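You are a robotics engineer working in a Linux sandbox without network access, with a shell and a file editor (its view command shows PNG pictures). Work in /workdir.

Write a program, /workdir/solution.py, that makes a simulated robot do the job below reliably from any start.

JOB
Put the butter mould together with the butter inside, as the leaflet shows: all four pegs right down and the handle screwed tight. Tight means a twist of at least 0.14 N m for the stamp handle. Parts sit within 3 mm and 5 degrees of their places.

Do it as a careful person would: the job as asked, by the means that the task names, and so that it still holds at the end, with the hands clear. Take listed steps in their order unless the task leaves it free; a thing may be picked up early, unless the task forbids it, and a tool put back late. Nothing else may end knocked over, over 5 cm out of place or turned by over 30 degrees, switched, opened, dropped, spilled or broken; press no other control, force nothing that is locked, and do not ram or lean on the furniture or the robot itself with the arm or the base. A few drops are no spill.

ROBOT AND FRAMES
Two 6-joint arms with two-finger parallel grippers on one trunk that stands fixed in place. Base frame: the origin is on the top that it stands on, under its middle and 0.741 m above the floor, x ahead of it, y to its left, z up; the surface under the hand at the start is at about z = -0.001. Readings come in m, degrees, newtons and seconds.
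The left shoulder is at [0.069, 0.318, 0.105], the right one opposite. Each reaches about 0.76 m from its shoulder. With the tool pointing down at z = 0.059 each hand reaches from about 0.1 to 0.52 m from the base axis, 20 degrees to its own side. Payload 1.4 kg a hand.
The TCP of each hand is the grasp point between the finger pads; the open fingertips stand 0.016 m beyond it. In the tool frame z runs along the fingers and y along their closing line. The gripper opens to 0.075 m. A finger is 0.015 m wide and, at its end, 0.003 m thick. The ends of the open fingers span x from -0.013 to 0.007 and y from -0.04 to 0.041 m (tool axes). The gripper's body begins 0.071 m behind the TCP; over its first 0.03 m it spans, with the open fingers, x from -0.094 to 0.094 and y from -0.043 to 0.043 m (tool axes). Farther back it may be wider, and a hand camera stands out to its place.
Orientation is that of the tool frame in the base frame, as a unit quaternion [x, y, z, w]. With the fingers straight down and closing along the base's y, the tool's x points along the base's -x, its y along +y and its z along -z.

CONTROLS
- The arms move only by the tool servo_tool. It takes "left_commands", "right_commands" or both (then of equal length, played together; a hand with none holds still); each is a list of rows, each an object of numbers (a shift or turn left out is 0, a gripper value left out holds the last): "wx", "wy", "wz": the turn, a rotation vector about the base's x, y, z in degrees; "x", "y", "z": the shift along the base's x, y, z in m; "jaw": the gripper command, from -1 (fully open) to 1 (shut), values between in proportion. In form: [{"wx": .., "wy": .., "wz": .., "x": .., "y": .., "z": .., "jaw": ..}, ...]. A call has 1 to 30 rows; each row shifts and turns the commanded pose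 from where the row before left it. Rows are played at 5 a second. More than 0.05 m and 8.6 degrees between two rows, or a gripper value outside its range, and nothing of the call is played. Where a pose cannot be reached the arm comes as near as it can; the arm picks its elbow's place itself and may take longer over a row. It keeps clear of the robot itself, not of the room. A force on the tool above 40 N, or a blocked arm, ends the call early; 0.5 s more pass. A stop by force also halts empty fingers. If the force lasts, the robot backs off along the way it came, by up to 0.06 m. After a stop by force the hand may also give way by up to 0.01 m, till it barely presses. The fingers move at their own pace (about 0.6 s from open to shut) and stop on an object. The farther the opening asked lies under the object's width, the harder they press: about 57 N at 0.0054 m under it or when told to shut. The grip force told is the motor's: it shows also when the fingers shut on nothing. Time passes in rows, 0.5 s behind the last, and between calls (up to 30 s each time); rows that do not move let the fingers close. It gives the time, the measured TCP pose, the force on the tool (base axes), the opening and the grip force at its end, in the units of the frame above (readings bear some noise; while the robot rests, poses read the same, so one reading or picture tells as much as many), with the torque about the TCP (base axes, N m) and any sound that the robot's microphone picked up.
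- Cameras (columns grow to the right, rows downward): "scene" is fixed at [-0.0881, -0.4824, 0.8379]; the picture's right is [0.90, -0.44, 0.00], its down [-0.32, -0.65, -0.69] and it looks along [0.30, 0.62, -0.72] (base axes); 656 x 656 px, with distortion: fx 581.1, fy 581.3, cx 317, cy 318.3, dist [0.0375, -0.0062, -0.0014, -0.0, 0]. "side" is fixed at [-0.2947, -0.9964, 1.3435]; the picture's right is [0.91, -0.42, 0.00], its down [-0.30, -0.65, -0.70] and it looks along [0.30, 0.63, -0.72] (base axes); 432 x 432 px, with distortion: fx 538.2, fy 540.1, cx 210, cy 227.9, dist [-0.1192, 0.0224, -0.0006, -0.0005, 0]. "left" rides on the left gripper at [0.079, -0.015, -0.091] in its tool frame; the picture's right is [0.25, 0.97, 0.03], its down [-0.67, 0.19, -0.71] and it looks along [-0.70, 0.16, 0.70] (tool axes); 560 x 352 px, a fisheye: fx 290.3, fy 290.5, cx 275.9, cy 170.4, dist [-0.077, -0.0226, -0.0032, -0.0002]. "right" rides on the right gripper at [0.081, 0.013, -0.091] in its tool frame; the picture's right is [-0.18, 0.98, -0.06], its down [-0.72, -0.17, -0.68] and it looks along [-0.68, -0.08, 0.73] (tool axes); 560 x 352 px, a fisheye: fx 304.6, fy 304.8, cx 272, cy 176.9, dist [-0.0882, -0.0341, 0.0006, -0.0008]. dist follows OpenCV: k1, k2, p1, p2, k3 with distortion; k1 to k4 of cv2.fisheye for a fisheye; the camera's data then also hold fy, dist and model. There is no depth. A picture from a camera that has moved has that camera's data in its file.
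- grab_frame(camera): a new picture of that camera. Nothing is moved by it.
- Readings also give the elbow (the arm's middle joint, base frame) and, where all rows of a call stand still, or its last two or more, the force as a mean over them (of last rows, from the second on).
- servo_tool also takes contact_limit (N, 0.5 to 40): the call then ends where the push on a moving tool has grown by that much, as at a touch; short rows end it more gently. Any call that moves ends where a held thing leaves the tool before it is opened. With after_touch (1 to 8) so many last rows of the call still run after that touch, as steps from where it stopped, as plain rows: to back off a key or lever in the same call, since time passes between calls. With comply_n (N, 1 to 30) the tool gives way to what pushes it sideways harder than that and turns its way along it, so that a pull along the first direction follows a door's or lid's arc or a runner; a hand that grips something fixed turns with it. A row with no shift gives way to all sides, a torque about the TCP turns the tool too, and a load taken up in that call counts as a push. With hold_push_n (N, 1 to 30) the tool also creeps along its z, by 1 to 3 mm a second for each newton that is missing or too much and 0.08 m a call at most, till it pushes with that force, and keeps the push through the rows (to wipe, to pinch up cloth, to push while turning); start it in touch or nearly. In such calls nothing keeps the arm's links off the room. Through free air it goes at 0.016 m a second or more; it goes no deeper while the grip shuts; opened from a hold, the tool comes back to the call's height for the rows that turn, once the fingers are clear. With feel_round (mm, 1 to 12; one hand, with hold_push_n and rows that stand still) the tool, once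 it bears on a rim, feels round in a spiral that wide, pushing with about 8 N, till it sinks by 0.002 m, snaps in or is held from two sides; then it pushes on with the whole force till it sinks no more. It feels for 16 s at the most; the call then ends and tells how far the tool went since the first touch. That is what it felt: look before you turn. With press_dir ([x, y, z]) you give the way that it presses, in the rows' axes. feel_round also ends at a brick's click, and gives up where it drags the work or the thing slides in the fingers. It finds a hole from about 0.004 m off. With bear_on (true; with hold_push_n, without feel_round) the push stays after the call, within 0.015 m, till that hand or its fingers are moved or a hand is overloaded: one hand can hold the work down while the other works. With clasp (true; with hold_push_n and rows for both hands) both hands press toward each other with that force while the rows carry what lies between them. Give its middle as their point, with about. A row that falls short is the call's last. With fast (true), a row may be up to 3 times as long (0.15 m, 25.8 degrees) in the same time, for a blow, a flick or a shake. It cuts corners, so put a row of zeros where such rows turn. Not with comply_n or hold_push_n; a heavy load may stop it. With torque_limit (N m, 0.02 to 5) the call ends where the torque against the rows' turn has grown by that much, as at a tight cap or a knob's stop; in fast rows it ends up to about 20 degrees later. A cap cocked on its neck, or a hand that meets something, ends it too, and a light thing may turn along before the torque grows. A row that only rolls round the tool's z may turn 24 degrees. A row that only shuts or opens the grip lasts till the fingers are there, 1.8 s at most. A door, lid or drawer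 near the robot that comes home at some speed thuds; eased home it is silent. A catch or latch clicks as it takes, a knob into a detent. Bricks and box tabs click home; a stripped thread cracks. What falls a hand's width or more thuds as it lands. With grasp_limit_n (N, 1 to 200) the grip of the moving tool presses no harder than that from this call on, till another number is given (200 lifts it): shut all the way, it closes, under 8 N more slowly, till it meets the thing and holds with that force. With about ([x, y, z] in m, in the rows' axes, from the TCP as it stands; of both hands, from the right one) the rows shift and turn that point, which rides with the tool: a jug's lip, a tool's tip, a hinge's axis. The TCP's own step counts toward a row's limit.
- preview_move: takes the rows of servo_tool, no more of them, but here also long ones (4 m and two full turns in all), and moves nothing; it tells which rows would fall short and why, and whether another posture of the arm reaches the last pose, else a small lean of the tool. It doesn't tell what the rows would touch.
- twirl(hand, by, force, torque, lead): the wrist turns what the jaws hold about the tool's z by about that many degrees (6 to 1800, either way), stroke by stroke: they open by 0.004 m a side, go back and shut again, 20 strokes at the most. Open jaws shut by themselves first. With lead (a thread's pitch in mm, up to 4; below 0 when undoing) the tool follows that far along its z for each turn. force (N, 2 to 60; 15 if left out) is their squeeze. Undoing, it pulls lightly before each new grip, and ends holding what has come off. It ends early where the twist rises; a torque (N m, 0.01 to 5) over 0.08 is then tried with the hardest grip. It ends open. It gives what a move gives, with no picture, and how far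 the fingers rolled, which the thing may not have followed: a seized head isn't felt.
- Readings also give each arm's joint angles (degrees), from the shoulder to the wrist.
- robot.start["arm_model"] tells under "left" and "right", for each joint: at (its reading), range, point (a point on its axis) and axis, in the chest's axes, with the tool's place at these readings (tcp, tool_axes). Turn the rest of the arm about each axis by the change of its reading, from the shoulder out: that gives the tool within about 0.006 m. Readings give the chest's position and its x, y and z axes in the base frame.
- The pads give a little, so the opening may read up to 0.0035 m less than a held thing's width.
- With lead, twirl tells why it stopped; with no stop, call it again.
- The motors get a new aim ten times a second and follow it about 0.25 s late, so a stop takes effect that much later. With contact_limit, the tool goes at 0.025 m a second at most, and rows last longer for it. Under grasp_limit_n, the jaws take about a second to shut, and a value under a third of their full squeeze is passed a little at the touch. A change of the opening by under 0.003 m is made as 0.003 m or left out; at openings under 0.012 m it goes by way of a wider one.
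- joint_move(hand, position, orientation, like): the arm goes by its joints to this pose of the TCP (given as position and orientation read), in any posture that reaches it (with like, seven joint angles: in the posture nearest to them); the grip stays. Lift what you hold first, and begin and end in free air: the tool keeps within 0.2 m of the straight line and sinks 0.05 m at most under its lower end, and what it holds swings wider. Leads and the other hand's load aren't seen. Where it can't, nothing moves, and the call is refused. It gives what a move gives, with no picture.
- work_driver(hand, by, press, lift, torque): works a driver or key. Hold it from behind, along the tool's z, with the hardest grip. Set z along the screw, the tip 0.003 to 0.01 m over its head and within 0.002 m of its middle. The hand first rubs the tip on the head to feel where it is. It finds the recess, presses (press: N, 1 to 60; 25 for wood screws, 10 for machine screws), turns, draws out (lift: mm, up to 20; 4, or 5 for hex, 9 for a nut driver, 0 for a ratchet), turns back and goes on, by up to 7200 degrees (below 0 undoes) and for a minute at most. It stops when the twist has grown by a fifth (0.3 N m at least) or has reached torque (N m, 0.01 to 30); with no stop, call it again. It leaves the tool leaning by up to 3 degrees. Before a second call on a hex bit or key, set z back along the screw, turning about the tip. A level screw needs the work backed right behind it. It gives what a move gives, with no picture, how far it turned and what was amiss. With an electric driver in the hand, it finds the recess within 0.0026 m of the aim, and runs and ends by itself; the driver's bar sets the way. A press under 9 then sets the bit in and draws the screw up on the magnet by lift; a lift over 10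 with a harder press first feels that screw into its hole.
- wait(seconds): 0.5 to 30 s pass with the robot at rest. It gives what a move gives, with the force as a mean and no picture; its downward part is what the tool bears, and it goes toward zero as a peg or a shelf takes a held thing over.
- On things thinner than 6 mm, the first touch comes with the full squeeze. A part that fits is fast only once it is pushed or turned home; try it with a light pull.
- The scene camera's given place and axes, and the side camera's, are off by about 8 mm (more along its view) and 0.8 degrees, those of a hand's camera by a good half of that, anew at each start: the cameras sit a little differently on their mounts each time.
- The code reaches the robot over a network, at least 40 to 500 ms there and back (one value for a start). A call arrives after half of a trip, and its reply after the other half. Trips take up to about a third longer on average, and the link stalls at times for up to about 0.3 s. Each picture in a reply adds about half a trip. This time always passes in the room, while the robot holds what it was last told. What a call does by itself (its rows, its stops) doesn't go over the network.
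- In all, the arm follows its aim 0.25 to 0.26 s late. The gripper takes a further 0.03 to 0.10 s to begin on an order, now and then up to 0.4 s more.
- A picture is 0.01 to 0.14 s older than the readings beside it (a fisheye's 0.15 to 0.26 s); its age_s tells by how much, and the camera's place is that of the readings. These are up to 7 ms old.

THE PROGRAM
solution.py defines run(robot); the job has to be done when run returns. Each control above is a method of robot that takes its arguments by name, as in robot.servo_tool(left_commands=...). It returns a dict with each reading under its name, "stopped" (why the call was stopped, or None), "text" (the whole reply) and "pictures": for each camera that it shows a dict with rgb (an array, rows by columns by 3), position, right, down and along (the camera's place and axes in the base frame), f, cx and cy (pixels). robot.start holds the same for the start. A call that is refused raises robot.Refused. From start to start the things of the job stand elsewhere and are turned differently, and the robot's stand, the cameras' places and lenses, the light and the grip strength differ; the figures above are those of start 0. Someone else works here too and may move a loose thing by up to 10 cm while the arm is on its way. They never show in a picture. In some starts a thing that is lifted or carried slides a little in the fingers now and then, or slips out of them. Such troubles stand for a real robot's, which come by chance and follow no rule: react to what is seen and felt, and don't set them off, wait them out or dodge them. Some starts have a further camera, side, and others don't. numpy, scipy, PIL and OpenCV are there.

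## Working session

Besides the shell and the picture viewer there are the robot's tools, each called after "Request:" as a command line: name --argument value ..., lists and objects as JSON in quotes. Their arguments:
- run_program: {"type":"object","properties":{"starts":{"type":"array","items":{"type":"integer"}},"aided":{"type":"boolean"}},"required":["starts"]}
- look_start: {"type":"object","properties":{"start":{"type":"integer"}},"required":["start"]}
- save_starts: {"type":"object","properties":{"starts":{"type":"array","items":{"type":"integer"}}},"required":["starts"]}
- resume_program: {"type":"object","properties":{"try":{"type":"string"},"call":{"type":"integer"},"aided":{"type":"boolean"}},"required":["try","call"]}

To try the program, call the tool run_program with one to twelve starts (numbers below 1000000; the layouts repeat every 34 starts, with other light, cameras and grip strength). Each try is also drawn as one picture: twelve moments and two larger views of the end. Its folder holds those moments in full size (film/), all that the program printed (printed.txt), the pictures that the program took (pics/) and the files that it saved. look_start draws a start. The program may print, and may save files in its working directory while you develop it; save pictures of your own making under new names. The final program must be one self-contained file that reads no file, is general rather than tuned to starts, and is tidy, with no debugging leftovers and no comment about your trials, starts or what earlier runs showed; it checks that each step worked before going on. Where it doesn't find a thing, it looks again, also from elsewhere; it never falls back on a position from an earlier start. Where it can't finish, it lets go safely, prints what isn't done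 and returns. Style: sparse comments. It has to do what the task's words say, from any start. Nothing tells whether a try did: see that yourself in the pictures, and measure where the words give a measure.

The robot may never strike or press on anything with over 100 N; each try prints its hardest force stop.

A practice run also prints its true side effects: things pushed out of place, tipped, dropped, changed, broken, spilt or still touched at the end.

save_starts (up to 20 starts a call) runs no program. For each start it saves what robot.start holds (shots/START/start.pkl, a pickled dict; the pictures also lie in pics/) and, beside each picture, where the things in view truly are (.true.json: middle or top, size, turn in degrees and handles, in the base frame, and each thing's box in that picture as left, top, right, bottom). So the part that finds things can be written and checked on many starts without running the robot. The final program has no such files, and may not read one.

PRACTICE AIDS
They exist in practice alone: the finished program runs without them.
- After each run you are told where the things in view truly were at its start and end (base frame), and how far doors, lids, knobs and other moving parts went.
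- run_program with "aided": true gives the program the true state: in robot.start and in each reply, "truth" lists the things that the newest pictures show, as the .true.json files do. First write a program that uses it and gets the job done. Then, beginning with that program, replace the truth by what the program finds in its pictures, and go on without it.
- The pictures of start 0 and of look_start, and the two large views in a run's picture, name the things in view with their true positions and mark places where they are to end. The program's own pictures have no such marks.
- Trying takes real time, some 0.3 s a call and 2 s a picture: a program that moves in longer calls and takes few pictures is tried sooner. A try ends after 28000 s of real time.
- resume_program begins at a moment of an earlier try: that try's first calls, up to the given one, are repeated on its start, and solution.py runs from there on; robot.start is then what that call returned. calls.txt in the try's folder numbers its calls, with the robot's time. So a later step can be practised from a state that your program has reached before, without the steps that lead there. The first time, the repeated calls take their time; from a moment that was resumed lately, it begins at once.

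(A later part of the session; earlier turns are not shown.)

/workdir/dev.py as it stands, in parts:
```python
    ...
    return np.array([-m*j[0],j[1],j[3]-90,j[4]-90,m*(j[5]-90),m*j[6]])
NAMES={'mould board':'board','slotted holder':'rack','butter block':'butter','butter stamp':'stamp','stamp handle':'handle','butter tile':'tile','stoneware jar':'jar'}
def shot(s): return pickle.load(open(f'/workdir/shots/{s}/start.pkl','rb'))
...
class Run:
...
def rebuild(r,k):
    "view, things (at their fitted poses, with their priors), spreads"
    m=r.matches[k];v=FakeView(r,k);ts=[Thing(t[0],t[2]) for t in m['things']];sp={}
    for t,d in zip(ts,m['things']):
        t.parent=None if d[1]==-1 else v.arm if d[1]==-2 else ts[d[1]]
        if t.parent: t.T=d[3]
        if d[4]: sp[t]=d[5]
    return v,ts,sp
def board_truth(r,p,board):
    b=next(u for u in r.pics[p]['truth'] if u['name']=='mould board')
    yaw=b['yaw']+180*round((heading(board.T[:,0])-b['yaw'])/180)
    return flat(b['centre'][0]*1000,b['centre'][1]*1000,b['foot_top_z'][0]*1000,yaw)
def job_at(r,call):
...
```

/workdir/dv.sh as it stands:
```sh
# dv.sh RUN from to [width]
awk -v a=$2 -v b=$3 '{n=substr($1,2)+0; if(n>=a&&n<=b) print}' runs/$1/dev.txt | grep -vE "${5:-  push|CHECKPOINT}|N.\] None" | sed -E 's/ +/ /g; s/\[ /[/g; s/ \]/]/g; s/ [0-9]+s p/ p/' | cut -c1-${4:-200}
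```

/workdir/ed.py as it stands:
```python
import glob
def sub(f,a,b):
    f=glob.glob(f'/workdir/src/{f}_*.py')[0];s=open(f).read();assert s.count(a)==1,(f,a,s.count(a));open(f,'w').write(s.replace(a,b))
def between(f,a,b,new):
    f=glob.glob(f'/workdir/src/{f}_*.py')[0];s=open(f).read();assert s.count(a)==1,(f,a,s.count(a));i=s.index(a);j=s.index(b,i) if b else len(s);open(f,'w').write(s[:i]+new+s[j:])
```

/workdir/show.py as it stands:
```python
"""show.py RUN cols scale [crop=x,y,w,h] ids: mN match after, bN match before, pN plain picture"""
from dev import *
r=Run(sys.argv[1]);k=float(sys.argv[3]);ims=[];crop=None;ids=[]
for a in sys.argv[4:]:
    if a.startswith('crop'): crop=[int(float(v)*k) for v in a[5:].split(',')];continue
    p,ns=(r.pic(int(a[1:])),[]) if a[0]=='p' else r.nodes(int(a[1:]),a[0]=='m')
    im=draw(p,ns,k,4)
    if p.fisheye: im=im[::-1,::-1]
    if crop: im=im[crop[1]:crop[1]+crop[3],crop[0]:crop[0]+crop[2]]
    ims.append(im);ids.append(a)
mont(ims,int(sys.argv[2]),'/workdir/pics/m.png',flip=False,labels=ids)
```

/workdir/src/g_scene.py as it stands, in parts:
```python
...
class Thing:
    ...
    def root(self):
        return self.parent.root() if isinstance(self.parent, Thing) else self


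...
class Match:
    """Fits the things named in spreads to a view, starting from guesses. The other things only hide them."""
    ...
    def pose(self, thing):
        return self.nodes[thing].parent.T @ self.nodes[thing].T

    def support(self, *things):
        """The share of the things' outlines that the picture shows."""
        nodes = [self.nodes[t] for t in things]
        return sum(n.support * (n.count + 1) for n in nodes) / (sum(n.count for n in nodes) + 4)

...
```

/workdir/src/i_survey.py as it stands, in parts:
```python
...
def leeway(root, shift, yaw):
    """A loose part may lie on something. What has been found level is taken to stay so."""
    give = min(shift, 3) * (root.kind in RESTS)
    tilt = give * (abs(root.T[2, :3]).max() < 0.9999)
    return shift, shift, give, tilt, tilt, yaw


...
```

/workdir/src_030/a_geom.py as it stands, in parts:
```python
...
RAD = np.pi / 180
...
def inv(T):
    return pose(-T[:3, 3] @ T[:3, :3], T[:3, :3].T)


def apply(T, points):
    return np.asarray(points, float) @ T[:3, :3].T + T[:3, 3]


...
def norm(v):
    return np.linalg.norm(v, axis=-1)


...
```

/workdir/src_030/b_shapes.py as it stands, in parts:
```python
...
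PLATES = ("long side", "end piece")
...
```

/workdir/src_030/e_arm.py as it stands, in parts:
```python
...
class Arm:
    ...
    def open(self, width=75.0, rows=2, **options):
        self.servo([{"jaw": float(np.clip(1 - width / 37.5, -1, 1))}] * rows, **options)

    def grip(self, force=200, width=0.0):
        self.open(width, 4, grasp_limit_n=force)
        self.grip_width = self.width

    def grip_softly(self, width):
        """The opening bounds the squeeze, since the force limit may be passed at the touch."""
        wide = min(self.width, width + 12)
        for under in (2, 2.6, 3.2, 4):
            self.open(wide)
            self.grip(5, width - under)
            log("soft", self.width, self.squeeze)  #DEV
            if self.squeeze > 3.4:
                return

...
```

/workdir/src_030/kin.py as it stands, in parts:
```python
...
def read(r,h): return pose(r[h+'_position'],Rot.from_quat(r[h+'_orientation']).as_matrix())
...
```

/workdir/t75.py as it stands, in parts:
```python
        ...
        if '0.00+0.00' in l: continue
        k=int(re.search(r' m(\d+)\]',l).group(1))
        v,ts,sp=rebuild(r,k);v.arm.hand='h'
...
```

```bash
cd /workdir && sh dv.sh 030_start307 444 490 210 | head -40; cat > t77.py <<'E'
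from dev import *
import re
for d in sorted(sum([glob.glob('runs/'+g) for g in sys.argv[1:]],[])):
    L=open(d+'/dev.txt').read().splitlines()
    ks=[int(re.search(r' m(\d+)\]',l).group(1)) for l in L if 'find butter True' in l][-1:]
    i=next((i for i,l in enumerate(L) if ' soft ' in l),None)
    if i is None: continue
    ks+=[int(re.search(r' m(\d+)\]',l).group(1)) for l in L[:i] if '] look' in l][-2:]
    r=Run(d[5:]);out=[]
    for k in ks:
        v,ts,sp=rebuild(r,k);b=next(t for t in ts if t.kind=='butter')
        if k==ks[0]: b.T=r.matches[ks[1]]['things'][[t[0] for t in r.matches[ks[1]]['things']].index('butter')][2]
        else: b.T=r.matches[k]['things'][ts.index(b)][3]
        m0=Match(v,ts,{b:(4,4,4,0,0,3)},TUNED,(8,4,3,3))
        m=Match(v,ts,{b:(4,4,4,6,6,3)},TUNED,(8,4,3,3))
        T=m.pose(b);up=T[2,:3]*np.sign(T[2,2])
        ax=T[:3,0]*np.sign(T[0,0]);s=np.sign(T[0,0])
        out.append('%.2f>%.2f roll %5.1f pitch %5.1f'%(m0.support(b),m.support(b),s*up[1]/RAD,s*up[0]/RAD))
    tr=[u.get('tilt',0) for u in r.pics[r.matches[k]['pic']]['truth'] if u['name']=='butter block']
    print(d[5:],tr,L[i].split('soft')[1],' | '.join(out))
E
python3 t77.py '030*' '033*'
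```

```text
[445 p99 m1703] look 0.72 slack [-0.2 -0.4 -0.8 -0. -0.4 0.] | butter 0.72/120 [-1.5 6. 3.4 -0. 0. -0.5]
[445 p99 m1703] part 0.72/120 err [2.1 1.5 1.2]
[447 p100 m1704] look 0.73 slack [0.3 -0.2 -0.1 -0.1 -0.3 0.1] | butter 0.73/128 [0.3 0.2 0. -0. 0. -0.1]
[447 p100 m1704] part 0.73/128 err [2.5 1.5 1.2]
[452 p100 m1704] soft 52.8 6.9
[452 p100 m1704] gripped 52.8 6.9 [0.2 0.7 1. -0.3 -0.4 -0.1]
[453 p100 m1704] SAYS servo_tool ['stopped in row 6 (left hand): the held thing left the tool; the commanded pose is now the measured one'] stopped in row 6 (left hand): the held thing left the tool; the comman
[455 p101 m1705] look 0.84 slack [0.1 -0.1 0.4 0.1 0. -0.] | board 0.82/51 [-0. -1.2 -0. -0. 0. -0.3] | butter 0.50/129 [-7.1 -0.7 -2.4 -0.4 6.6 -1.]
[455 p101 m1723] slide? butter 0.50 -> 0.85 [7.8 1.5 -8.4 0.8 -6.8 0.8] TAKEN
[457 p102 m1724] look 0.87 slack [0.2 0.1 0.6 0.2 0. -0.] | board 0.85/55 [-0.9 1. -0. -0. -0. -0.1] | butter 0.83/117 [0.1 0.1 0.2 0.3 -0.3 0.1]
[459 p103 m1725] look 0.83 slack [-0.4 -0.3 -0.9 0.2 0. -0.] | board 0.85/67 [0.2 -0.3 0. -0. 0. -0.] | butter 0.88/116 [0.1 -0.1 -0.2 -0.3 -0.1 0.1]
[460 p104 m1726] look 0.83 slack [0.1 0.5 0.2 -0.1 -0. -0.] | board 0.83/68 [-0. 0.5 -0. -0. -0. 0.] | butter 0.88/116 [0.1 0. -0.1 0.1 -0.2 0.]
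[460 p104 m1726] settled [-0.3 -0.5 58. 0.3 -0.2 0.1] 
[460 p104 m1726] settled [-0.3 -0.5 58. 0.3 -0.2 0.1] [0. 0. 0.]
[462 p105 m1727] look 0.91 slack [-0.1 -0.1 -0.3 -0.1 0.1 -0.] | board 0.88/65 [0. -0.1 0. 0. 0. 0.1] | butter 0.91/116 [-0. -0.1 0. -0.1 0.1 -0.]
[462 p105 m1727] pecked [-0.5 0.4 45.2 1.9 0.7 -0.] [-0.5 0.5 0.] [-2.4, 0.5, -1.6] 
[464 p106 m1728] look 0.91 slack [-0.2 -0.2 -1.1 -0.1 -0. -0.] | board 0.90/38 [0. -0.2 0. 0. -0. 0.1] | butter 0.93/81 [0.5 0. 0. 0. -0.5 0.]
[464 p106 m1728] hover [-0.6 -0.7 20.3 -0.1 -0.3 -0.2] 
[466 p107 m1729] look 0.88 slack [0. 0.1 0. -0. -0. -0.] | board 0.83/37 [-0. 0.1 -0. -0. -0. 0.] | butter 0.92/85 [-0.1 -0. -0. -0. 0.2 0.]
[466 p107 m1729] hover [1.9 -0.5 22.3 -0.2 -0.9 -0.2] 
[466 p107 m1729] hovered [1.9 -0.5 22.3 -0.2 -0.9 -0.2]
[471 p108 m1730] look 0.86 slack [0.3 0. 2. 0.1 -0. -0.] | board 0.90/59 [0.2 0. -0. -0. -0. -0.1] | butter 0.84/77 [-1.5 -0.2 -0.6 0. 0.3 -0.1]
[471 p108 m1730] RESULT butter True 0.84/77 [0.3 -0.5 -0.6 0. 0.3 -0.1] 
[471 p108 m1730] PLAN stamp left tilt -0 cost 1.3 direct
[474 p109 m1731] look 0.94 slack [-0. 0.1 -0.2 0.1 -0.1 -0.] | stamp 0.94/130 [0. 1.4 0.8 0. -0. 0.4]
[474 p109 m1731] part 0.94/130 
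[476 p110 m1732] look 0.88 slack [0.3 -1. 1. 0.4 -0.2 -0.1] | stamp 0.88/135 [0.2 -1. -1. -0. -0. 0.1]
[476 p110 m1732] part 0.88/135 
[484 p110 m1732] gripped 10.4 51.1 [-0.5 -3.1 2.9 -0.9 0.2 0.3]
[488 p111 m1733] look 0.90 slack [0. -0.1 0.1 -0.1 0.2 -0.] | board 0.81/113 [0.2 -1. -0. -0. 0. 0.2] | stamp 0.89/126 [0.2 0.2 1.4 -0.9 -0.5 -0.8]
[490 p112 m1734] look 0.91 slack [0.2 -0. -0.3 -0.1 0. -0.] | board 0.82/130 [-0.2 -0.1 0. 0. 0. 0.] | stamp 0.68/125 [-0.2 0. 0. 2.4 -1.3 -0.2]
030_start306 [0]  49.9 4.0 0.95>0.95 roll   0.1 pitch  -0.2 | 0.95>0.95 roll  -0.0 pitch   0.5 | 0.97>0.96 roll  -0.1 pitch   0.4
030_start307 [10]  52.8 6.9 0.69>0.92 roll   8.8 pitch  -0.1 | 0.73>0.96 roll   9.9 pitch   0.9 | 0.73>0.95 roll   9.9 pitch   1.0
030_start308 [0]  49.0 7.3 0.78>0.81 roll  -7.3 pitch  -5.9 | 0.89>0.88 roll  -0.6 pitch  -3.6 | 0.92>0.93 roll  -0.2 pitch  -0.6
030_start309 [0]  49.2 6.7 0.94>0.95 roll   1.3 pitch   0.2 | 0.95>0.95 roll  -0.2 pitch  -0.3 | 0.95>0.95 roll  -0.3 pitch  -0.3
030_start310 [5]  49.3 6.3 0.90>0.94 roll   0.3 pitch  -4.7 | 0.93>0.97 roll   0.1 pitch  -5.5 | 0.82>0.97 roll   0.3 pitch  -5.0
030_start312 []  50.0 4.6 0.95>0.95 roll  -0.1 pitch   0.9 | 0.95>0.95 roll  -0.9 pitch   0.8 | 0.96>0.96 roll  -0.4 pitch  -0.4
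030_start313 [6]  50.3 5.8 0.85>0.93 roll   3.9 pitch   5.1 | 0.75>0.95 roll   3.6 pitch   4.6 | 0.72>0.96 roll   2.9 pitch   4.6
030_start314 [5]  50.0 4.5 0.89>0.90 roll   0.2 pitch  -3.9 | 0.82>0.93 roll  -1.3 pitch  -4.5 | 0.79>0.92 roll  -1.2 pitch  -4.1
030_start315 [0]  49.5 5.9 0.96>0.96 roll  -0.1 pitch  -0.4 | 0.96>0.96 roll  -0.1 pitch  -0.4 | 0.97>0.97 roll  -0.2 pitch  -0.5
030_start316 [0]  49.8 4.5 0.88>0.87 roll  -0.2 pitch   2.4 | 0.95>0.93 roll  -0.6 pitch   0.0 | 0.94>0.93 roll  -0.3 pitch  -0.2
030_start317 [0]  49.7 4.7 0.96>0.96 roll   0.0 pitch   0.3 | 0.96>0.96 roll  -0.1 pitch  -0.0 | 0.97>0.97 roll  -0.1 pitch  -0.2
033_start318 [0]  49.3 6.0 0.93>0.91 roll   0.2 pitch   1.5 | 0.94>0.94 roll  -0.7 pitch  -0.2 | 0.95>0.95 roll  -0.3 pitch  -0.0
033_start320 [5]  49.8 4.7 0.89>0.92 roll   2.0 pitch  -4.1 | 0.94>0.95 roll   1.1 pitch  -4.8 | 0.77>0.93 roll   1.0 pitch  -4.1
033_start321 [0]  49.8 5.2 0.04>0.03 roll   0.2 pitch  -1.9 | 0.96>0.96 roll  -0.0 pitch  -0.8 | 0.97>0.97 roll   0.0 pitch  -0.4
033_start322 [0]  49.8 4.8 0.95>0.95 roll   0.1 pitch  -0.9 | 0.96>0.96 roll  -0.4 pitch  -0.2 | 0.97>0.97 roll  -0.4 pitch  -0.1
033_start323 [0]  49.4 7.0 0.96>0.96 roll  -0.4 pitch   0.1 | 0.96>0.96 roll  -0.4 pitch   0.5 | 0.97>0.97 roll  -0.2 pitch  -0.1
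033_start324 [0]  49.8 4.3 0.91>0.91 roll   0.2 pitch  -0.7 | 0.92>0.93 roll  -1.8 pitch   0.7 | 0.96>0.96 roll  -0.5 pitch   0.0
033_start325 [0]  49.8 4.1 0.96>0.96 roll   0.8 pitch  -0.3 | 0.97>0.97 roll  -0.8 pitch  -1.4 | 0.97>0.97 roll  -0.2 pitch  -0.5
033_start327 [0]  49.8 4.0 0.95>0.95 roll  -0.1 pitch   0.5 | 0.97>0.97 roll   0.2 pitch   0.3 | 0.97>0.97 roll  -0.1 pitch   0.1
033_start328 [0]  49.5 5.5 0.96>0.96 roll   0.6 pitch  -0.3 | 0.97>0.97 roll   0.3 pitch  -0.4 | 0.97>0.97 roll   0.1 pitch  -0.1
033_start345 [5]  50.0 0.3 0.91>0.94 roll  -4.1 pitch  -2.6 | 0.87>0.95 roll  -4.0 pitch  -2.5 | 0.79>0.90 roll  -3.7 pitch  -2.4
```

```bash
cd /workdir && cat > e30.py <<'E'
from ed import *
sub('i','''    """A loose part may lie on something. What has been found level is taken to stay so."""
    give = min(shift, 3) * (root.kind in RESTS)
    tilt = give * (abs(root.T[2, :3]).max() < 0.9999)
''','''    """A loose part may lie on something. What was found level stays so, but close views tell the butter's tilt."""
    give = min(shift, 3) * (root.kind in RESTS)
    tilt = give * (abs(root.T[2, :3]).max() < 0.9999 or root.kind == "butter" and shift < 10)
''')
sub('e','''        for under in (2, 2.6, 3.2, 4):
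            self.open(wide)
            self.grip(5, width - under)''','''        for under in (1.1, 1.4, 1.7, 1.9, 2.1, 2.4, 3, 4):
            self.open(wide)
            self.grip(3.5, width - under)''')
E
python3 e30.py; sh dv.sh 033_start319 196 356 175 '  push|CHECKPOINT|\] look|\] part' | head -90
```

```text
[196 p53 m1123] RESULT end piece True 0.78/91 [-0.9 -0.4 0.2 -0.4 0.1 -1.1] true [-62. 0.2 52.] t0 err [-0.2 0.4 -0.3]
[198 p54 m1133] slide? long side 0.36 -> 0.39 [26. -0.2 -0. -0.2 0. 0.1] 
[198 p54 m1133] CREEP [-0.5 8.6 -0.1] ['[', '33.1'] ['[', '7.7'] ['[-62.', '0.2']
[198 p54 m1133] PLAN end piece left tilt 30 cost 3.1 [140. -120. 0.]
[207 p56 m1135] gripped 11.5 51.1 [0.2 0. 0.7 -0.5 -0.9 0.3]
[213 p57 m1136] pushed [0.9 -1.7 6. -0.3 0.2 0.2]
[217 p57 m1136] PLAN end piece left tilt -0 cost 0.6 direct
[226 p59 m1138] gripped 11.5 50.6 [-0. -0.5 -0.6 -0.5 -0.6 -0.1]
[229 p60 m1279] slide? end piece 0.83 -> 0.90 [-0.3 -0.3 -2.8 0.3 -0.4 0.1] TAKEN
[236 p62 m1421] slide? end piece 0.26 -> 0.81 [-17.9 -0.1 4.5 0.3 21.3 -1.] TAKEN
[236 p62 m1421] felt -1.7 [68.2 2.8 13.2 -13.6 -5.2 0.3] true [124. 11. 68.] t17 err [-2.3 0.6 3.7]
[240 p63 m1422] settled [67.5 11.2 13.1 -4.1 -9.4 -1.2] true [118.9 12.5 70.] t12 err [-4.5 -1.1 5.3]
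[248 p63 m1422] settled [52.9 15.6 12.1 3.8 -2.1 -1.2] [0. 0. 0.]
[253 p64 m1423] pecked [51.2 12.3 11.9 0.1 -2.3 -0.7] [0. 14.5 11.9] [-4.5, 5.2, 4.6] true [107. 10.3 70.] t10 err [-3.9 -2. 6.]
[258 p65 m1424] settled [51.5 9.3 8.4 1.3 -1.1 -0.4] true [107.7 4.7 68.] t12 err [-4.1 -3.9 7.5]
[266 p65 m1424] settled [50.8 6.7 6.1 1.6 -1. -0.9] [0. 0. 0.]
[271 p66 m1425] pecked [50.6 5.9 5.7 0.9 -1.9 -0.7] [0. 6.6 6.6] [-6.7, 4.0, 5.5] true [106.7 1.7 66.] t15 err [-3.9 -3.8 8.2]
[276 p67 m1426] settled [49.5 6.7 5.4 1.2 -0.6 -0.4] true [105.9 2.3 66.] t15 err [-4.3 -3.7 8.5]
[284 p67 m1426] settled [49.4 6.8 5.5 1.2 -0.6 -0.8] [0. 0. 0.]
[289 p68 m1567] slide? end piece 0.66 -> 0.95 [-11.3 -2.6 8.2 -2.8 17.3 -0.9] TAKEN
[289 p68 m1567] pecked [47.9 -4.8 13.6 -15.5 -1.3 -2.2] [0. 6.7 6.2] [-8.1, 3.7, 6.4] true [104.5 2.1 67.] t15 err [-3.9 -1.7 2.5]
[294 p69 m1708] slide? end piece 0.81 -> 0.83 [-1.2 0.1 0.6 0. 2.1 -0.1] 
[294 p69 m1708] settled [45.7 11.2 -2.3 -1.6 -1. -1.1] true [102. 10.4 52.] t3 err [-4.1 -1.7 2.2]
[302 p69 m1708] settled [44.1 1.2 -0.9 -3.3 -0.8 0.1] [0. 0. 0.]
[311 p70 m1849] slide? end piece 0.69 -> 0.78 [-0.9 -0.1 0.7 -0.2 1.1 -0.1] TAKEN
[311 p70 m1849] pecked [41.3 -5.1 -2.2 -0.8 -1.1 -0.7] [0. -6.9 -2.7] [-22.3, -13.5, 19.1] true [98.3 -5.7 52.] t3 err [-3.4 -1.1 2.1]
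[316 p71 m1990] slide? end piece 0.79 -> 0.84 [-1.4 0.1 0.3 0.1 2.5 -0.1] 
[316 p71 m1990] settled [42.9 3.8 -0.6 -1.3 -0.3 0.3] true [100.9 2.4 53.] t4 err [-2.9 -2.2 1.5]
[324 p71 m1990] settled [43.8 3.1 -1. -1. -0.4 0.2] [0. 0. 0.]
[326 p72 m2131] slide? end piece 0.70 -> 0.76 [-1.1 -0.1 1.3 -0.1 0.7 -0.1] 
[326 p72 m2131] pecked [39.1 -1.4 -0.9 -1.8 -0.8 -0.3] [0. -2.1 -0.7] [-6.1, -2.0, 0.2] true [95.9 -3.9 52.] t4 err [-3.7 -3.5 0.8]
[331 p73 m2272] slide? end piece 0.82 -> 0.84 [7.6 -0. -4.2 -0. -8. 0.] 
[331 p73 m2272] settled [42.4 -0. 0.1 -2.1 -0.6 0.3] true [99.2 -1.4 54.] t5 err [-3.8 -2.5 1.8]
[339 p73 m2272] settled [43.8 0.5 0.1 -1.9 -0.3 0.2] [0. 0.3 0.5]
[343 p74 m2413] slide? end piece 0.73 -> 0.86 [7. 0. -4.1 0. -7.6 0.] TAKEN
[343 p74 m2413] pecked [39.9 4.9 -5.2 5.4 -0.6 -0.2] [0. -2.2 -1.4] [-3.0, -1.6, 1.3] true [96.7 -4.5 53.] t4 err [-3.8 -6.4 6.2]
[348 p75 m2554] slide? end piece 0.82 -> 0.91 [4.6 -0. -3. 0. -4.7 0.1] TAKEN
[348 p75 m2554] settled [43.5 -0.4 0.9 -0.1 0.5 0.3] true [101.1 -5.4 59.] t8 err [-3.7 -5.1 6.]
[350 p75 m2554] settled [43.4 0.3 0.1 0.3 -0. 0.1] [0. 0.3 0.5]
[352 p76 m2695] slide? end piece 0.79 -> 0.93 [6.9 -0.1 -3.9 -0.1 -7.2 0.] TAKEN
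[352 p76 m2695] pecked [38.8 2.2 -0.9 2.7 -0.8 -0.] [0. 0.3 0.6] [1.6, 4.1, -0.6] true [95.3 -4.7 58.] t6 err [-4. -5.4 6.9]
[353 p76 m2695] TROUBLE the end piece does not go into its place
```

```bash
cd /workdir && sh dv.sh 033_start319 96 196 175 'CHECKPOINT|\] look|\] part|find' | head -60; cat > t78.py <<'E'
"""true plate positions in the board frame: RUN from to"""
from dev import *
r=Run(sys.argv[1]);last=None
job=job_at(r,min(r.states))
for p in range(int(sys.argv[2]),min(int(sys.argv[3])+1,len(r.pics))):
    try: B=board_truth(r,p,job.board)
    except StopIteration: continue
    row=[]
    for u in r.pics[p]['truth']:
        if u['name'] in (sys.argv[4].split(',') if len(sys.argv)>4 else PLATES):
            c=apply(inv(B),np.array(u['centre'])*1000)
            if norm(c[:2])<200: row.append('%s(%.0f,%.0f,%.0f)t%s'%(u['name'][0],*c,u.get('tilt',0)))
    if row!=last: print(p,*row)
    last=row
E
python3 t78.py 033_start319 36 62
```

```text
[106 p34 m264] gripped 13.5 50.5 [2.3 -0.1 2.3 0. -0.7 -0.]
[109 p35 m405] slide? long side 0.73 -> 0.80 [2.3 -0.2 -1.5 0.1 -3. 0.5] 
[112 p37 m407] settled [0.1 -0.4 16.7 0.7 0.5 0.1] true [1.7 -36.8 67.] t0 err [1.3 0.7 -1.7]
[114 p37 m407] settled [0. -0.4 15.1 1. 0.4 0.1] [0. 0. 0.]
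[115 p37 m407] push [-0.5 -0.4 -0.2 0. -0.3 0.1] [0. -0.3 0.3 0. 0. 0.] [2.9, 3.0, 0.7]
[116 p38 m408] pecked [1.5 -0.1 5.5 0. -1.2 0.1] [0.1 -0.4 0.] [2.9, 3.0, 0.7] true [1.5 -35.4 56.] t1 err [0.6 1.4 -1.5]
[117 p38 m408] push [0.7 -0.7 -3.5 -0.5 -0.4 0.] [0. 0. 0.6 -0.9 -0.5 0.] [0.8, -0.3, 3.7]
[117 p38 m408] pushed [1.6 0.1 0.8 0. -0.7 -0.]
[122 p39 m409] RESULT long side True 0.79/111 [0.6 -0.4 0.4 0.3 0.2 0.1] true [2.3 -36.1 52.] t0 err [1.6 1.3 -0.4]
[122 p39 m409] PLAN long side left tilt 20 cost 1.8 direct
[133 p41 m411] gripped 13.5 51.3 [4. -0.8 0. 0.1 -0.8 0.2]
[137 p42 m552] slide? long side 0.81 -> 0.81 [-0.9 -0. -0.7 0.2 0.5 -0.1] 
[140 p44 m554] settled [0.8 -1. 15.6 0.7 -0.8 -0.5] true [0.5 36.4 66.] t0 err [0.2 1.1 -1.6]
[148 p44 m554] settled [-0.1 -0.7 15.3 0.9 -0.5 -0.2] [0. 0. 0.]
[149 p44 m554] push [-0.9 -0.3 -0.1 -0. -0.3 0.1] [0. -0.5 0.3 0. 0. 0.] [2.9, 1.5, 0.6]
[150 p45 m555] pecked [-0.3 -0.6 6.1 0.2 -0.3 -0.1] [-0.1 -0.7 0.] [2.9, 1.5, 0.6] true [-0.3 37. 56.] t0 err [0.2 1. -2.1]
[151 p45 m555] push [-0.9 -0. -4.1 0.2 -0. 0.1] [0. 0. 0.8 -0.8 0. 0.] [2.7, -1.2, 6.5]
[151 p45 m555] pushed [-0.6 -0.6 1.6 0.1 0.1 -0.1]
[156 p46 m556] RESULT long side True 0.77/114 [-1.2 -0.8 0.5 0.7 0.3 0.] true [0.5 36.4 52.] t0 err [1.6 0.9 -0.5]
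[156 p46 m556] PLAN end piece left tilt 20 cost 7.5 direct
[168 p48 m558] gripped 11.2 51.0 [2.5 -0.5 1.1 -0.2 -0.8 0.2]
[171 p49 m699] slide? end piece 0.75 -> 0.84 [-1.4 -0.8 -3.1 0.2 -1.3 0.6] TAKEN
[176 p50 m840] slide? end piece 0.74 -> 0.77 [-0.3 -0.6 -1.9 0.1 -1. 0.5] 
[176 p50 m840] felt -4.0 [-40.4 0.2 -2.6 1.4 -0.6 -0.] true [-103. 3. 52.] t1 err [-1.3 3.7 2.5]
[178 p51 m981] slide? end piece 0.77 -> 0.79 [2.6 -0.2 -0.8 0.3 -3.7 0.5] 
[178 p51 m981] settled [-38.5 -0.7 -0.6 -0.2 -1.6 -0.3] true [-101.6 3.2 54.] t3 err [-1.2 3.8 2.6]
[181 p51 m981] settled [-38.4 -0.6 -1. -0.1 -1.5 -0.] [0. 0. 0.]
[182 p51 m981] push [-1.5 0.2 0.1 0.2 0.1 0.4] [0. 0. 0. 0.3 0. 0.4] [3.0, -3.3, 0.7]
[183 p52 m1122] slide? end piece 0.73 -> 0.75 [1.2 0.6 2.5 -0.2 1.1 -0.4] 
[183 p52 m1122] pecked [-31.7 -1.1 0.1 -0.1 0.2 -0.4] [0. -1. -0.1] [3.0, -3.3, 0.7] true [-93. 2.8 55.] t2 err [-0.3 3.9 2.8]
[184 p52 m1122] push [-2.2 0.7 -0.9 0.2 0.4 0.5] [0. 0. 0. 0.4 0. 0.5] [3.3, -3.7, 0.7]
[185 p52 m1122] push [-3.7 -0.1 -1.1 0.4 0.6 -0.1] [-0.3 0. 0. 0.9 0. 0.7] [2.4, -2.8, 0.2]
[186 p52 m1122] push [-1.7 1.2 -0.4 0.3 0.3 -0.1] [-0.3 0. 0. 1.1 0. 0.7] [2.0, 1.1, 1.3]
[187 p52 m1122] push [-1.7 1.2 -1.1 0.3 0.3 -0.2] [-0.3 0. 0. 1.1 0. 0.7] [4.3, -3.8, 0.0]
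[188 p52 m1122] push [-1.8 1.5 -1.4 0.2 0.5 -0.1] [-0.3 0. 0. 1.1 0. 0.5] [3.8, -3.4, 0.3]
[189 p52 m1122] push [-1.2 0.3 -1.2 -0. 0.2 0.5] [-0.3 0. 0. 1.1 0. 0.9] [0.1, -1.9, 0.9]
[190 p52 m1122] push [-2.6 1.2 -1.4 0.5 0.5 -0.2] [-0.3 0. 0.3 1.1 0. 0.9] [3.1, -3.1, 0.0]
[191 p52 m1122] push [-1.5 1.2 -0.1 0.2 0.4 -0.1] [-0.3 0. 0.3 1.5 0. 0.9] [2.4, 0.0, 1.8]
[191 p52 m1122] pushed [1.3 -1.1 -0.5 -0.2 -0.4 0.1]
[196 p53 m1123] RESULT end piece True 0.78/91 [-0.9 -0.4 0.2 -0.4 0.1 -1.1] true [-62. 0.2 52.] t0 err [-0.2 0.4 -0.3]
36 l(2,-37,67)t0
38 l(2,-35,56)t1
39 l(2,-36,52)t0
42 l(3,41,134)t1 l(2,-36,52)t0
43 l(1,36,66)t0 l(2,-36,52)t0
45 l(-0,37,56)t0 l(2,-36,52)t0
46 l(1,36,52)t0 l(2,-36,52)t0
49 l(1,36,52)t0 l(2,-36,52)t0 e(-103,1,137)t1
50 l(1,36,52)t0 l(2,-36,52)t0 e(-103,3,52)t1
51 l(1,36,52)t0 l(2,-36,52)t0 e(-102,3,54)t3
52 l(-0,37,52)t0 l(2,-36,52)t0 e(-93,3,55)t2
53 l(8,36,52)t0 l(33,-37,52)t0 e(-62,0,52)t0
60 l(8,36,52)t0 l(33,-37,52)t0 e(108,-1,121)t3 e(-62,0,52)t0
61 l(8,36,52)t0 l(33,-37,52)t0 e(108,2,139)t1 e(-62,0,52)t0
62 l(8,36,52)t0 l(53,-38,77)t34 e(124,11,68)t17 e(-62,0,52)t0
```

```bash
cd /workdir && sh dv.sh 033_start326 160 330 165 '  push|CHECKPOINT|\] look|\] part|find|settled.*\] \[|slide.*\] $' | head -64; python3 t78.py 033_start326 48 90
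```

```text
[161 p49 m979] gripped 11.5 54.0 [0.3 -0.3 -0.7 -0.5 0.1 0.]
[165 p50 m1120] slide? end piece 0.78 -> 0.91 [-0.5 -0.3 -5.1 0.6 -0.9 0.3] TAKEN
[172 p52 m1122] felt 1.0 [-36.1 1.5 2. 1. -0.7 0.4] true [-97.5 1.5 53.] t1 err [0. 0.6 -1.1]
[173 p53 m1123] settled [-36.1 1.5 2.1 1. -0.7 0.4] true [-97.5 1.5 53.] t1 err [-0. 0.6 -1.2]
[181 p54 m1124] pecked [-28.8 -0.5 0.5 0.1 0.7 -0.1] [0. -0.3 -0.9] [2.0, -4.9, 1.9] true [-89.4 0.2 52.] t0 err [0.1 0.7 -0.6]
[185 p54 m1124] pushed [1.4 -0.7 1.5 -0.1 -0.3 -0.]
[190 p55 m1125] RESULT end piece True 0.84/106 [-0.3 -1.9 0.2 0.2 -0. 0.3] true [-61.2 -0.3 52.] t0 err [0.1 1.6 -0.3]
[192 p56 m1126] CREEP [0.9 1.4 -0.5] ['[', '1.1'] ['[', '1.8'] ['[-61.2', '-0.3']
[192 p56 m1126] PLAN end piece left tilt -0 cost 4.7 direct
[203 p58 m1128] gripped 11.5 54.2 [0.5 -0.1 0.2 0.4 -0.1 0.1]
[206 p59 m1269] slide? end piece 0.60 -> 0.92 [4.5 -0.4 -5.5 0.1 -5.6 -0.4] TAKEN
[213 p61 m1271] felt 3.1 [42.3 0.2 5.8 2.6 0.1 -0.3] true [103.7 -3. 58.] t5 err [0.3 -1.7 0.2]
[215 p62 m1272] settled [39.5 0.3 2.1 0.2 0.1 -0.4] true [99.4 -0.3 55.] t3 err [-1.2 -0.5 0.8]
[221 p63 m1273] pecked [31.1 -0.8 2.2 -0.3 -0.1 -0.9] [0. 0.3 -1.] [-3.4, 2.9, -2.8] true [90.4 -1.1 56.] t3 err [-1.6 -0.5 1.7]
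[224 p64 m1274] settled [35.6 1.1 4.8 0.2 -0.2 -0.2] true [95.3 0.3 59.] t3 err [-1.2 -0.6 2.1]
[227 p65 m1275] pecked [30.6 1.8 6.5 0.9 -0.7 -0.3] [0. 0.1 -0.2] [-2.6, 3.3, -1.9] true [90.4 -0.1 59.] t3 err [-0.8 -1.5 0.4]
[236 p65 m1275] pushed [-0.7 2.7 4.8 0.3 0.4 -0.3]
[241 p66 m1276] RESULT end piece False 0.86/53 [0.3 2.6 -1.2 -0.2 0.7 -0.1] true [60.9 3.3 52.] t0 err [-0.7 0.7 1.1]
[243 p67 m1277] RESULT end piece False 0.78/96 [-0.6 3.6 0.3 -0.1 -0. 0.3] true [60.9 3.3 52.] t0 err [0.5 -0.4 -0.4]
[245 p68 m1278] RESULT end piece True 0.77/75 [0.1 2.5 -0.7 -0.5 -0.6 0.2] true [60.9 3.3 52.] t0 err [0.2 0.5 0.6]
[247 p69 m1297] slide? long side 0.50 -> 0.66 [-26.1 0.1 0. 0. 0. 0.1] TAKEN
[247 p69 m1315] slide? end piece 0.44 -> 0.81 [0.2 12.4 0.1 0.2 -0. -0.1] TAKEN
[247 p69 m1333] CREEP [-1.4 -27.8 -35.1 0.5] ['[-34.', '-36.1'] ['[-33.3', '36.2'] ['[-95.3', '-0.3'] ['[60.9', '3.3']
[247 p69 m1333] PLAN end piece right tilt -0 cost 0.0 direct
[257 p71 m1335] gripped 11.5 53.9 [0.7 0.9 0.5 -0.5 0.1 -0.]
[261 p71 m1335] pushed [-31.5 -1.7 0.4 0.1 0.7 -0.4]
[266 p72 m1336] RESULT end piece False 0.86/107 [-30.9 -2.2 -0.3 0.1 -0.1 -0.2] true [-91.3 -1. 52.] t0 err [0.7 1.2 0.2]
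[270 p73 m1337] RESULT end piece False 0.89/88 [-30.3 -1.5 0.1 0.3 0. -0.] true [-91.3 -1. 52.] t0 err [-0. 0.7 -0.2]
[272 p74 m1338] RESULT end piece False 0.88/90 [-30.8 -1.5 0.2 0.3 0.2 -0.2] true [-91.3 -1. 52.] t0 err [0.4 0.7 -0.3]
[272 p74 m1338] PLAN end piece left tilt -0 cost 0.0 direct
[279 p76 m1340] gripped 11.5 54.0 [-0.6 -0.3 -1.9 0.2 -0.3 -0.3]
[286 p76 m1340] pushed [2.2 -1. 0.3 0.1 -0.7 -0.1]
[291 p77 m1341] RESULT end piece True 0.73/101 [-0.4 -2.1 0.2 0.2 0.2 -0.] true [-61.2 -0.3 52.] t0 err [0.1 1.9 -0.3]
[293 p78 m1351] slide? long side 0.49 -> 0.87 [20.2 0. -0. 0. -0. -0.] TAKEN
[293 p78 m1369] CREEP [0.1 0.3 -0.5 3.5] ['[', '0.1'] ['[', '0.8'] ['[-61.2', '-0.3'] ['[101.', '4.8']
[293 p78 m1369] PLAN end piece left tilt -10 cost 2.1 direct
[295 p79 m1370] LOST end piece
[297 p80 m1389] RESULT end piece False 0.30/94 [2.6 1.8 1.1 0.6 3.9 0.1] true [101. 4.8 26.] t90 err [35.2 3.3 -27.1]
[299 p81 m1408] slide? end piece 0.38 -> 0.58 [-0.1 -9.2 2.4 3.6 0.8 -0.5] TAKEN
[299 p81 m1408] RESULT end piece False 0.58/91 [6.6 1.5 2. 0.2 5.6 0.2] true [101. 4.8 26.] t90 err [30.2 3.5 -27.9]
[301 p82 m1427] RESULT end piece False 0.29/90 [15.9 1.2 2.3 0.4 1.6 -0.] true [101. 4.8 26.] t90 err [23.1 3.9 -28.4]
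[306 p83 m1486] recover end piece 0.98 1 [196.4 279.3 26.1] 90 err [-0.4 -0.3 -0.1]
[312 p84 m1607] recover end piece 1.04 2 [196.5 278.7 25.8] 90 err [-0.5 0.3 0.2]
[312 p84 m1607] PLAN end piece left tilt -105 cost 150.5 None
[318 p85 m1608] SAYS servo_tool ["left hand out of reach, approached as far as the arm can: row 5 (row 5: the arm would meet the robot's body; short by 0.005 m and 0
[328 p86 m1609] gripped 56.0 54.3 [-5.1 -1.6 5.9 0.1 -1.5 0.3]
[329 p86 m1609] MEET [-28.2 9. 20. -26.6 -70.7 84.5] [-0. 18.7 35.6] [-12. 0. 52.4]
48 l(2,36,52)t0 l(1,-37,52)t0
50 l(2,36,52)t0 l(1,-37,52)t0 e(-102,1,118)t2
51 l(2,36,52)t0 l(1,-37,52)t0 e(-100,-3,134)t0
52 l(2,36,52)t0 l(1,-37,52)t0 e(-98,2,53)t1
54 l(2,36,52)t0 l(1,-37,52)t0 e(-89,0,52)t0
55 l(2,36,52)t0 l(1,-36,52)t0 e(-61,-0,52)t0
59 l(2,36,52)t0 l(1,-36,52)t0 e(101,-6,119)t0 e(-61,-0,52)t0
60 l(2,36,52)t0 l(1,-36,52)t0 e(104,-4,130)t1 e(-61,-0,52)t0
61 l(2,35,52)t0 l(1,-37,52)t0 e(104,-3,58)t5 e(-61,-1,52)t0
62 l(2,35,52)t0 l(1,-37,52)t0 e(99,-0,55)t3 e(-61,-1,52)t0
63 l(-4,36,52)t0 l(0,-37,53)t1 e(90,-1,56)t3 e(-64,-1,52)t0
64 l(-4,36,52)t0 l(0,-37,52)t0 e(95,0,59)t3 e(-64,-1,52)t0
65 l(-4,36,52)t0 l(-5,-38,52)t0 e(90,-0,59)t3 e(-66,-1,52)t0
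66 l(-33,36,52)t0 l(-34,-36,52)t0 e(61,3,52)t0 e(-95,-0,52)t0
72 l(-29,36,52)t0 l(-30,-37,52)t0 e(100,4,26)t90 e(-91,-1,52)t0
77 l(1,37,52)t0 l(0,-36,52)t0 e(101,5,26)t90 e(-61,-0,52)t0
86 l(1,37,52)t0 l(-1,-36,52)t0 e(101,5,26)t90 e(-62,-0,52)t0
87 l(-2,37,52)t0 l(-3,-36,52)t0 e(-177,-48,192)t143 e(-64,0,52)t0
90 l(-2,37,52)t0 l(-3,-36,52)t0 e(-64,0,52)t0
```

```bash
cd /workdir && python3 show.py 033_start319 2 1.5 m840 m1122 && cp pics/m.png pics/m1.png && python3 show.py 033_start326 2 1.5 m1271 m1275 && python3 -c "
import cv2,numpy as np
cv2.imwrite('pics/m.png',np.vstack([cv2.imread('pics/m1.png'),cv2.imread('pics/m.png')]))"; grep -h "felt" runs/029*/dev.txt runs/030*/dev.txt runs/033*/dev.txt | sed -E 's/\[[0-9]+ [0-9]+s[^]]*\] //; s/ +/ /g; s/\[ /[/g' | grep true | cut -c1-110
```

```text
felt 3.0 [-40.5 -0.7 3.2 0.3 -0.6 0. ] true [-101. -1.2 53. ] t0 err [0.8 -0.3 -2.3]
felt 0.5 [41.9 -0.3 0.4 -0.1 -0. 0.8] true [103. 0.2 52. ] t0 err [0.1 0.4 -0.5]
felt -0.6 [-41.6 -0.8 0.1 -0.8 0.2 -0.2] true [-103. -1.6 52. ] t180 err [-0.5 -1.2 -0.2]
felt 0.7 [47. -1.1 1.1 0.5 0.5 -0.6] true [109.1 -0.2 52. ] t1 err [0.8 1.2 -1.2]
felt -0.7 [-43.2 2. 0.4 1.1 1. 0.2] true [-104.8 2.3 53. ] t1 err [-1.2 0.9 0.6]
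felt 0.5 [58.9 -0.5 0.6 0.3 0.2 0.3] true [119.4 0.6 53. ] t1 err [-0.6 1.3 0.3]
felt -0.3 [-39.3 -0.2 0. 0.4 0.1 -0. ] true [-101.1 0.8 52. ] t0 err [-0.9 1.2 -0.1]
felt 1.4 [46.2 -1.8 1.6 0.3 -0.3 -0.7] true [107.2 -0.8 53. ] t1 err [0.2 1.2 -0.7]
felt 0.3 [-47.2 -3. 0.2 -0. 0.8 -0.1] true [-107.9 -3. 53. ] t1 err [-0.2 -0. 0.7]
felt 1.0 [41.7 -1.6 4.2 -3. 1.6 0.4] true [103.6 0.4 56. ] t4 err [-0. 0.3 -0.3]
felt -0.1 [37.4 -1.7 0.8 1. 0.6 -0.6] true [98.3 -0.5 53. ] t1 err [-0.4 1.8 0.1]
felt -0.3 [-40.9 0.3 0. 0.4 0.1 0.2] true [-102.7 1.2 52. ] t0 err [-0.8 1.2 -0.1]
felt 0.2 [46.6 -2. 0.8 0.7 0.2 -0.2] true [107.7 -2.3 52. ] t0 err [-0. 0.1 -0.9]
felt 0.3 [-44.5 -2.1 0.4 0.2 -0.5 0.2] true [-106.1 -2.8 52. ] t0 err [-0.3 -0.6 -0.5]
felt -0.1 [39.6 -0.1 0.4 0.7 -0.1 -0.2] true [99.7 0.7 52. ] t0 err [-0.9 1.1 -0.5]
felt -0.2 [-43.3 -0.5 1. 1.2 -0.6 0.4] true [-105.1 0.4 53. ] t1 err [-0.4 1.6 -0.1]
felt 1.1 [42.7 -0.9 2.8 1.7 0.2 -0.1] true [103.2 -1.6 53. ] t2 err [-0.6 0.2 -1.9]
felt -0.9 [-38. 0.1 -0.8 0.2 -0.3 -0.2] true [-99. 0.7 52. ] t0 err [0.2 0.7 0.7]
felt -0.0 [45.9 2.2 0.3 0.4 1. 0.2] true [108.1 4.1 53. ] t1 err [0.6 2.1 0.6]
felt 6.7 [-41.7 1.7 6.8 0.3 -0.1 -0.1] true [-102.2 1. 54. ] t1 err [0.6 -0.5 -4.9]
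felt 1.0 [42.7 0.6 1. 0.1 0.2 0.1] true [104.3 1.3 53. ] t0 err [0.5 0.8 -0.1]
felt 0.3 [-44.9 -1.9 0.3 0.3 -0. 0.3] true [-106.7 -1. 52. ] t0 err [-0.8 1.1 -0.4]
felt -0.3 [42.3 0.2 0.1 -0.3 -3. -0.2] true [101.8 -0.6 53. ] t3 err [0.3 -0.9 0.8]
felt -1.1 [-39.5 -0.5 -0.6 -0.6 -1.3 0.1] true [-100.1 -0.7 53. ] t1 err [1.1 -0.5 1.5]
felt -0.9 [42.6 0. -0.5 -0.4 -0.9 0. ] true [103.4 -0.8 52. ] t1 err [0.3 -1.1 0.4]
felt 0.1 [-43.7 -0.8 0.5 0.6 0.3 -0.4] true [-105. -0.4 52. ] t0 err [-0.5 0.7 -0.6]
felt -0.3 [40.6 0.5 0. 0.4 1. 0. ] true [101.6 1.6 52. ] t1 err [-0.5 1.4 -0.1]
felt 0.3 [-39. -0.5 0.9 0.7 -0.6 -0.1] true [-99.9 -0.2 52. ] t1 err [0.4 0.7 -1. ]
felt 0.2 [42.8 0. 0.2 0.1 0.5 0.6] true [104.8 1.4 52. ] t1 err [0.7 1.4 -0.3]
felt 1.1 [-38.4 3. 1.6 0.7 0.3 0.2] true [-99.9 4.2 53. ] t1 err [-0.7 1.6 -0.7]
felt 0.3 [42.1 0.9 1.3 1.1 -0.3 0.6] true [103.2 0.6 53. ] t1 err [0.2 0.3 -0.4]
felt 2.0 [-41.3 -0.7 2. -0.2 0.4 -0. ] true [-102.3 -0.9 52. ] t1 err [-0.2 -0.3 -2.1]
felt 0.4 [45.2 1.2 0.5 0.2 -0.4 0.5] true [106.4 1.6 52. ] t0 err [0.4 0.5 -0.6]
felt -0.6 [-40.8 0.3 0.2 0.9 -0.5 -0.5] true [-101.8 0. 53. ] t1 err [0.3 0.2 0.7]
felt 0.2 [41.4 -0.2 0.4 0.3 0.2 0.1] true [103.2 1.4 52. ] t0 err [0.8 1.8 -0.5]
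felt -0.9 [-46.5 2.6 0.5 1.4 1.4 0.1] true [-107.1 2.3 53. ] t2 err [-0.4 0.4 0.4]
felt -0.3 [42.4 -1.2 -0. 0.4 0.5 -0.1] true [103.1 -0.4 52. ] t0 err [-0.6 1.1 -0.1]
felt -0.5 [-38.4 -0.6 -0.2 0.4 0.3 -0.3] true [-99.2 0.4 52. ] t0 err [-0. 1.2 0.1]
felt 0.1 [52.6 -0. 0.3 0.3 -0.8 -0.5] true [113.8 1.9 52. ] t1 err [0.7 2.1 -0.4]
felt -4.0 [-40.4 0.2 -2.6 1.4 -0.6 -0. ] true [-103. 3. 52.] t1 err [-1.3 3.7 2.5]
felt -1.7 [68.2 2.8 13.2 -13.6 -5.2 0.3] true [124. 11. 68.] t17 err [-2.3 0.6 3.7]
felt -0.1 [39.8 2.1 0.9 1.1 -0.1 0.1] true [101. 1. 52.] t1 err [0.3 -0.5 -1. ]
felt 1.8 [-44.1 -16. 42.3 -40.6 -3.6 -0.9] true [-106.3 6.9 86. ] t43 err [0.5 2. -0.6]
felt 0.3 [-42.1 2.1 1.5 1.2 0.4 -0.3] true [-103.6 1.6 53. ] t1 err [-0.7 0.3 -0.6]
felt 0.2 [38.5 3.3 1.3 1.1 0.2 -0.2] true [99.3 4.9 53. ] t1 err [-0.2 2.3 -0.4]
felt -0.3 [-44.8 -1. 0.3 0.7 0.2 -0.9] true [-106. 1.6 52. ] t0 err [-0.4 3. -0.4]
felt 1.2 [40.2 -2.1 1.4 0.4 -0.2 0.1] true [100.7 -1. 52. ] t1 err [-0.4 1.3 -1.5]
felt 2.1 [-45.7 -1.5 2.4 0.4 -1. -0.2] true [-107. -1.1 52. ] t1 err [0.2 0.5 -2.5]
felt 0.3 [41.9 -0.3 1.3 1.1 0.1 0. ] true [103. -1.8 53. ] t1 err [0. -0.9 -0.4]
felt -5.0 [-49. 1.3 -2.8 1.9 3.1 0.3] true [-110.4 5.1 52. ] t3 err [-2.1 4.9 2.7]
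felt -0.6 [49.4 -1.3 0. 0.7 1.4 0.2] true [111.6 0.8 52. ] t2 err [0.5 2.5 -0.1]
felt -0.3 [-41.3 0. 0.1 0.4 0.5 -0.3] true [-102.1 2.1 52. ] t0 err [-0.1 2.3 -0.2]
felt 0.1 [45.2 0.1 0.3 0.4 0.4 0.6] true [107.2 -0.5 52. ] t0 err [0.8 -0.3 -0.4]
felt -0.5 [-40.5 -0.9 0.2 0.8 -0.3 0.3] true [-102.2 -1.1 53. ] t0 err [-0.5 0.2 0.7]
felt 0.0 [40. -1.2 0.4 0.4 1.3 0. ] true [101.2 0.1 52. ] t1 err [-0.5 1.4 -0.5]
felt 1.0 [-36.1 1.5 2. 1. -0.7 0.4] true [-97.5 1.5 53. ] t1 err [0. 0.6 -1.1]
felt 3.1 [42.3 0.2 5.8 2.6 0.1 -0.3] true [103.7 -3. 58. ] t5 err [0.3 -1.7 0.2]
felt 0.0 [42.1 -1.9 4. 3.8 0.6 -0.7] true [102.7 -3.1 56. ] t176 err [-0.7 1. -0. ]
felt 0.5 [-42.6 2.1 0.4 0.1 -0.1 -0.4] true [-104.3 2.5 52. ] t0 err [-0.6 0.5 -0.5]
felt 0.4 [43.1 0.8 1.3 0.9 0.6 0.3] true [105.1 1.5 52. ] t1 err [0.7 1.1 -1.3]
felt 0.6 [-39. -2. 0.5 0.1 -0.3 0.6] true [-100. -2.2 52. ] t1 err [0.2 -0.2 -0.6]
felt 1.0 [43.9 0.4 1.1 0.2 -0.5 0.1] true [105. 2.5 52. ] t0 err [0.4 2.2 -1.2]
felt -4.4 [-47.5 -4.8 1.7 5.8 -0.9 0.2] true [-110.2 -1.7 55. ] t3 err [-1.1 6.4 1.4]
felt 0.6 [50.6 4.7 0.9 0.4 1. -0.2] true [112.9 4.9 52. ] t1 err [0.8 0.4 -1. ]
```

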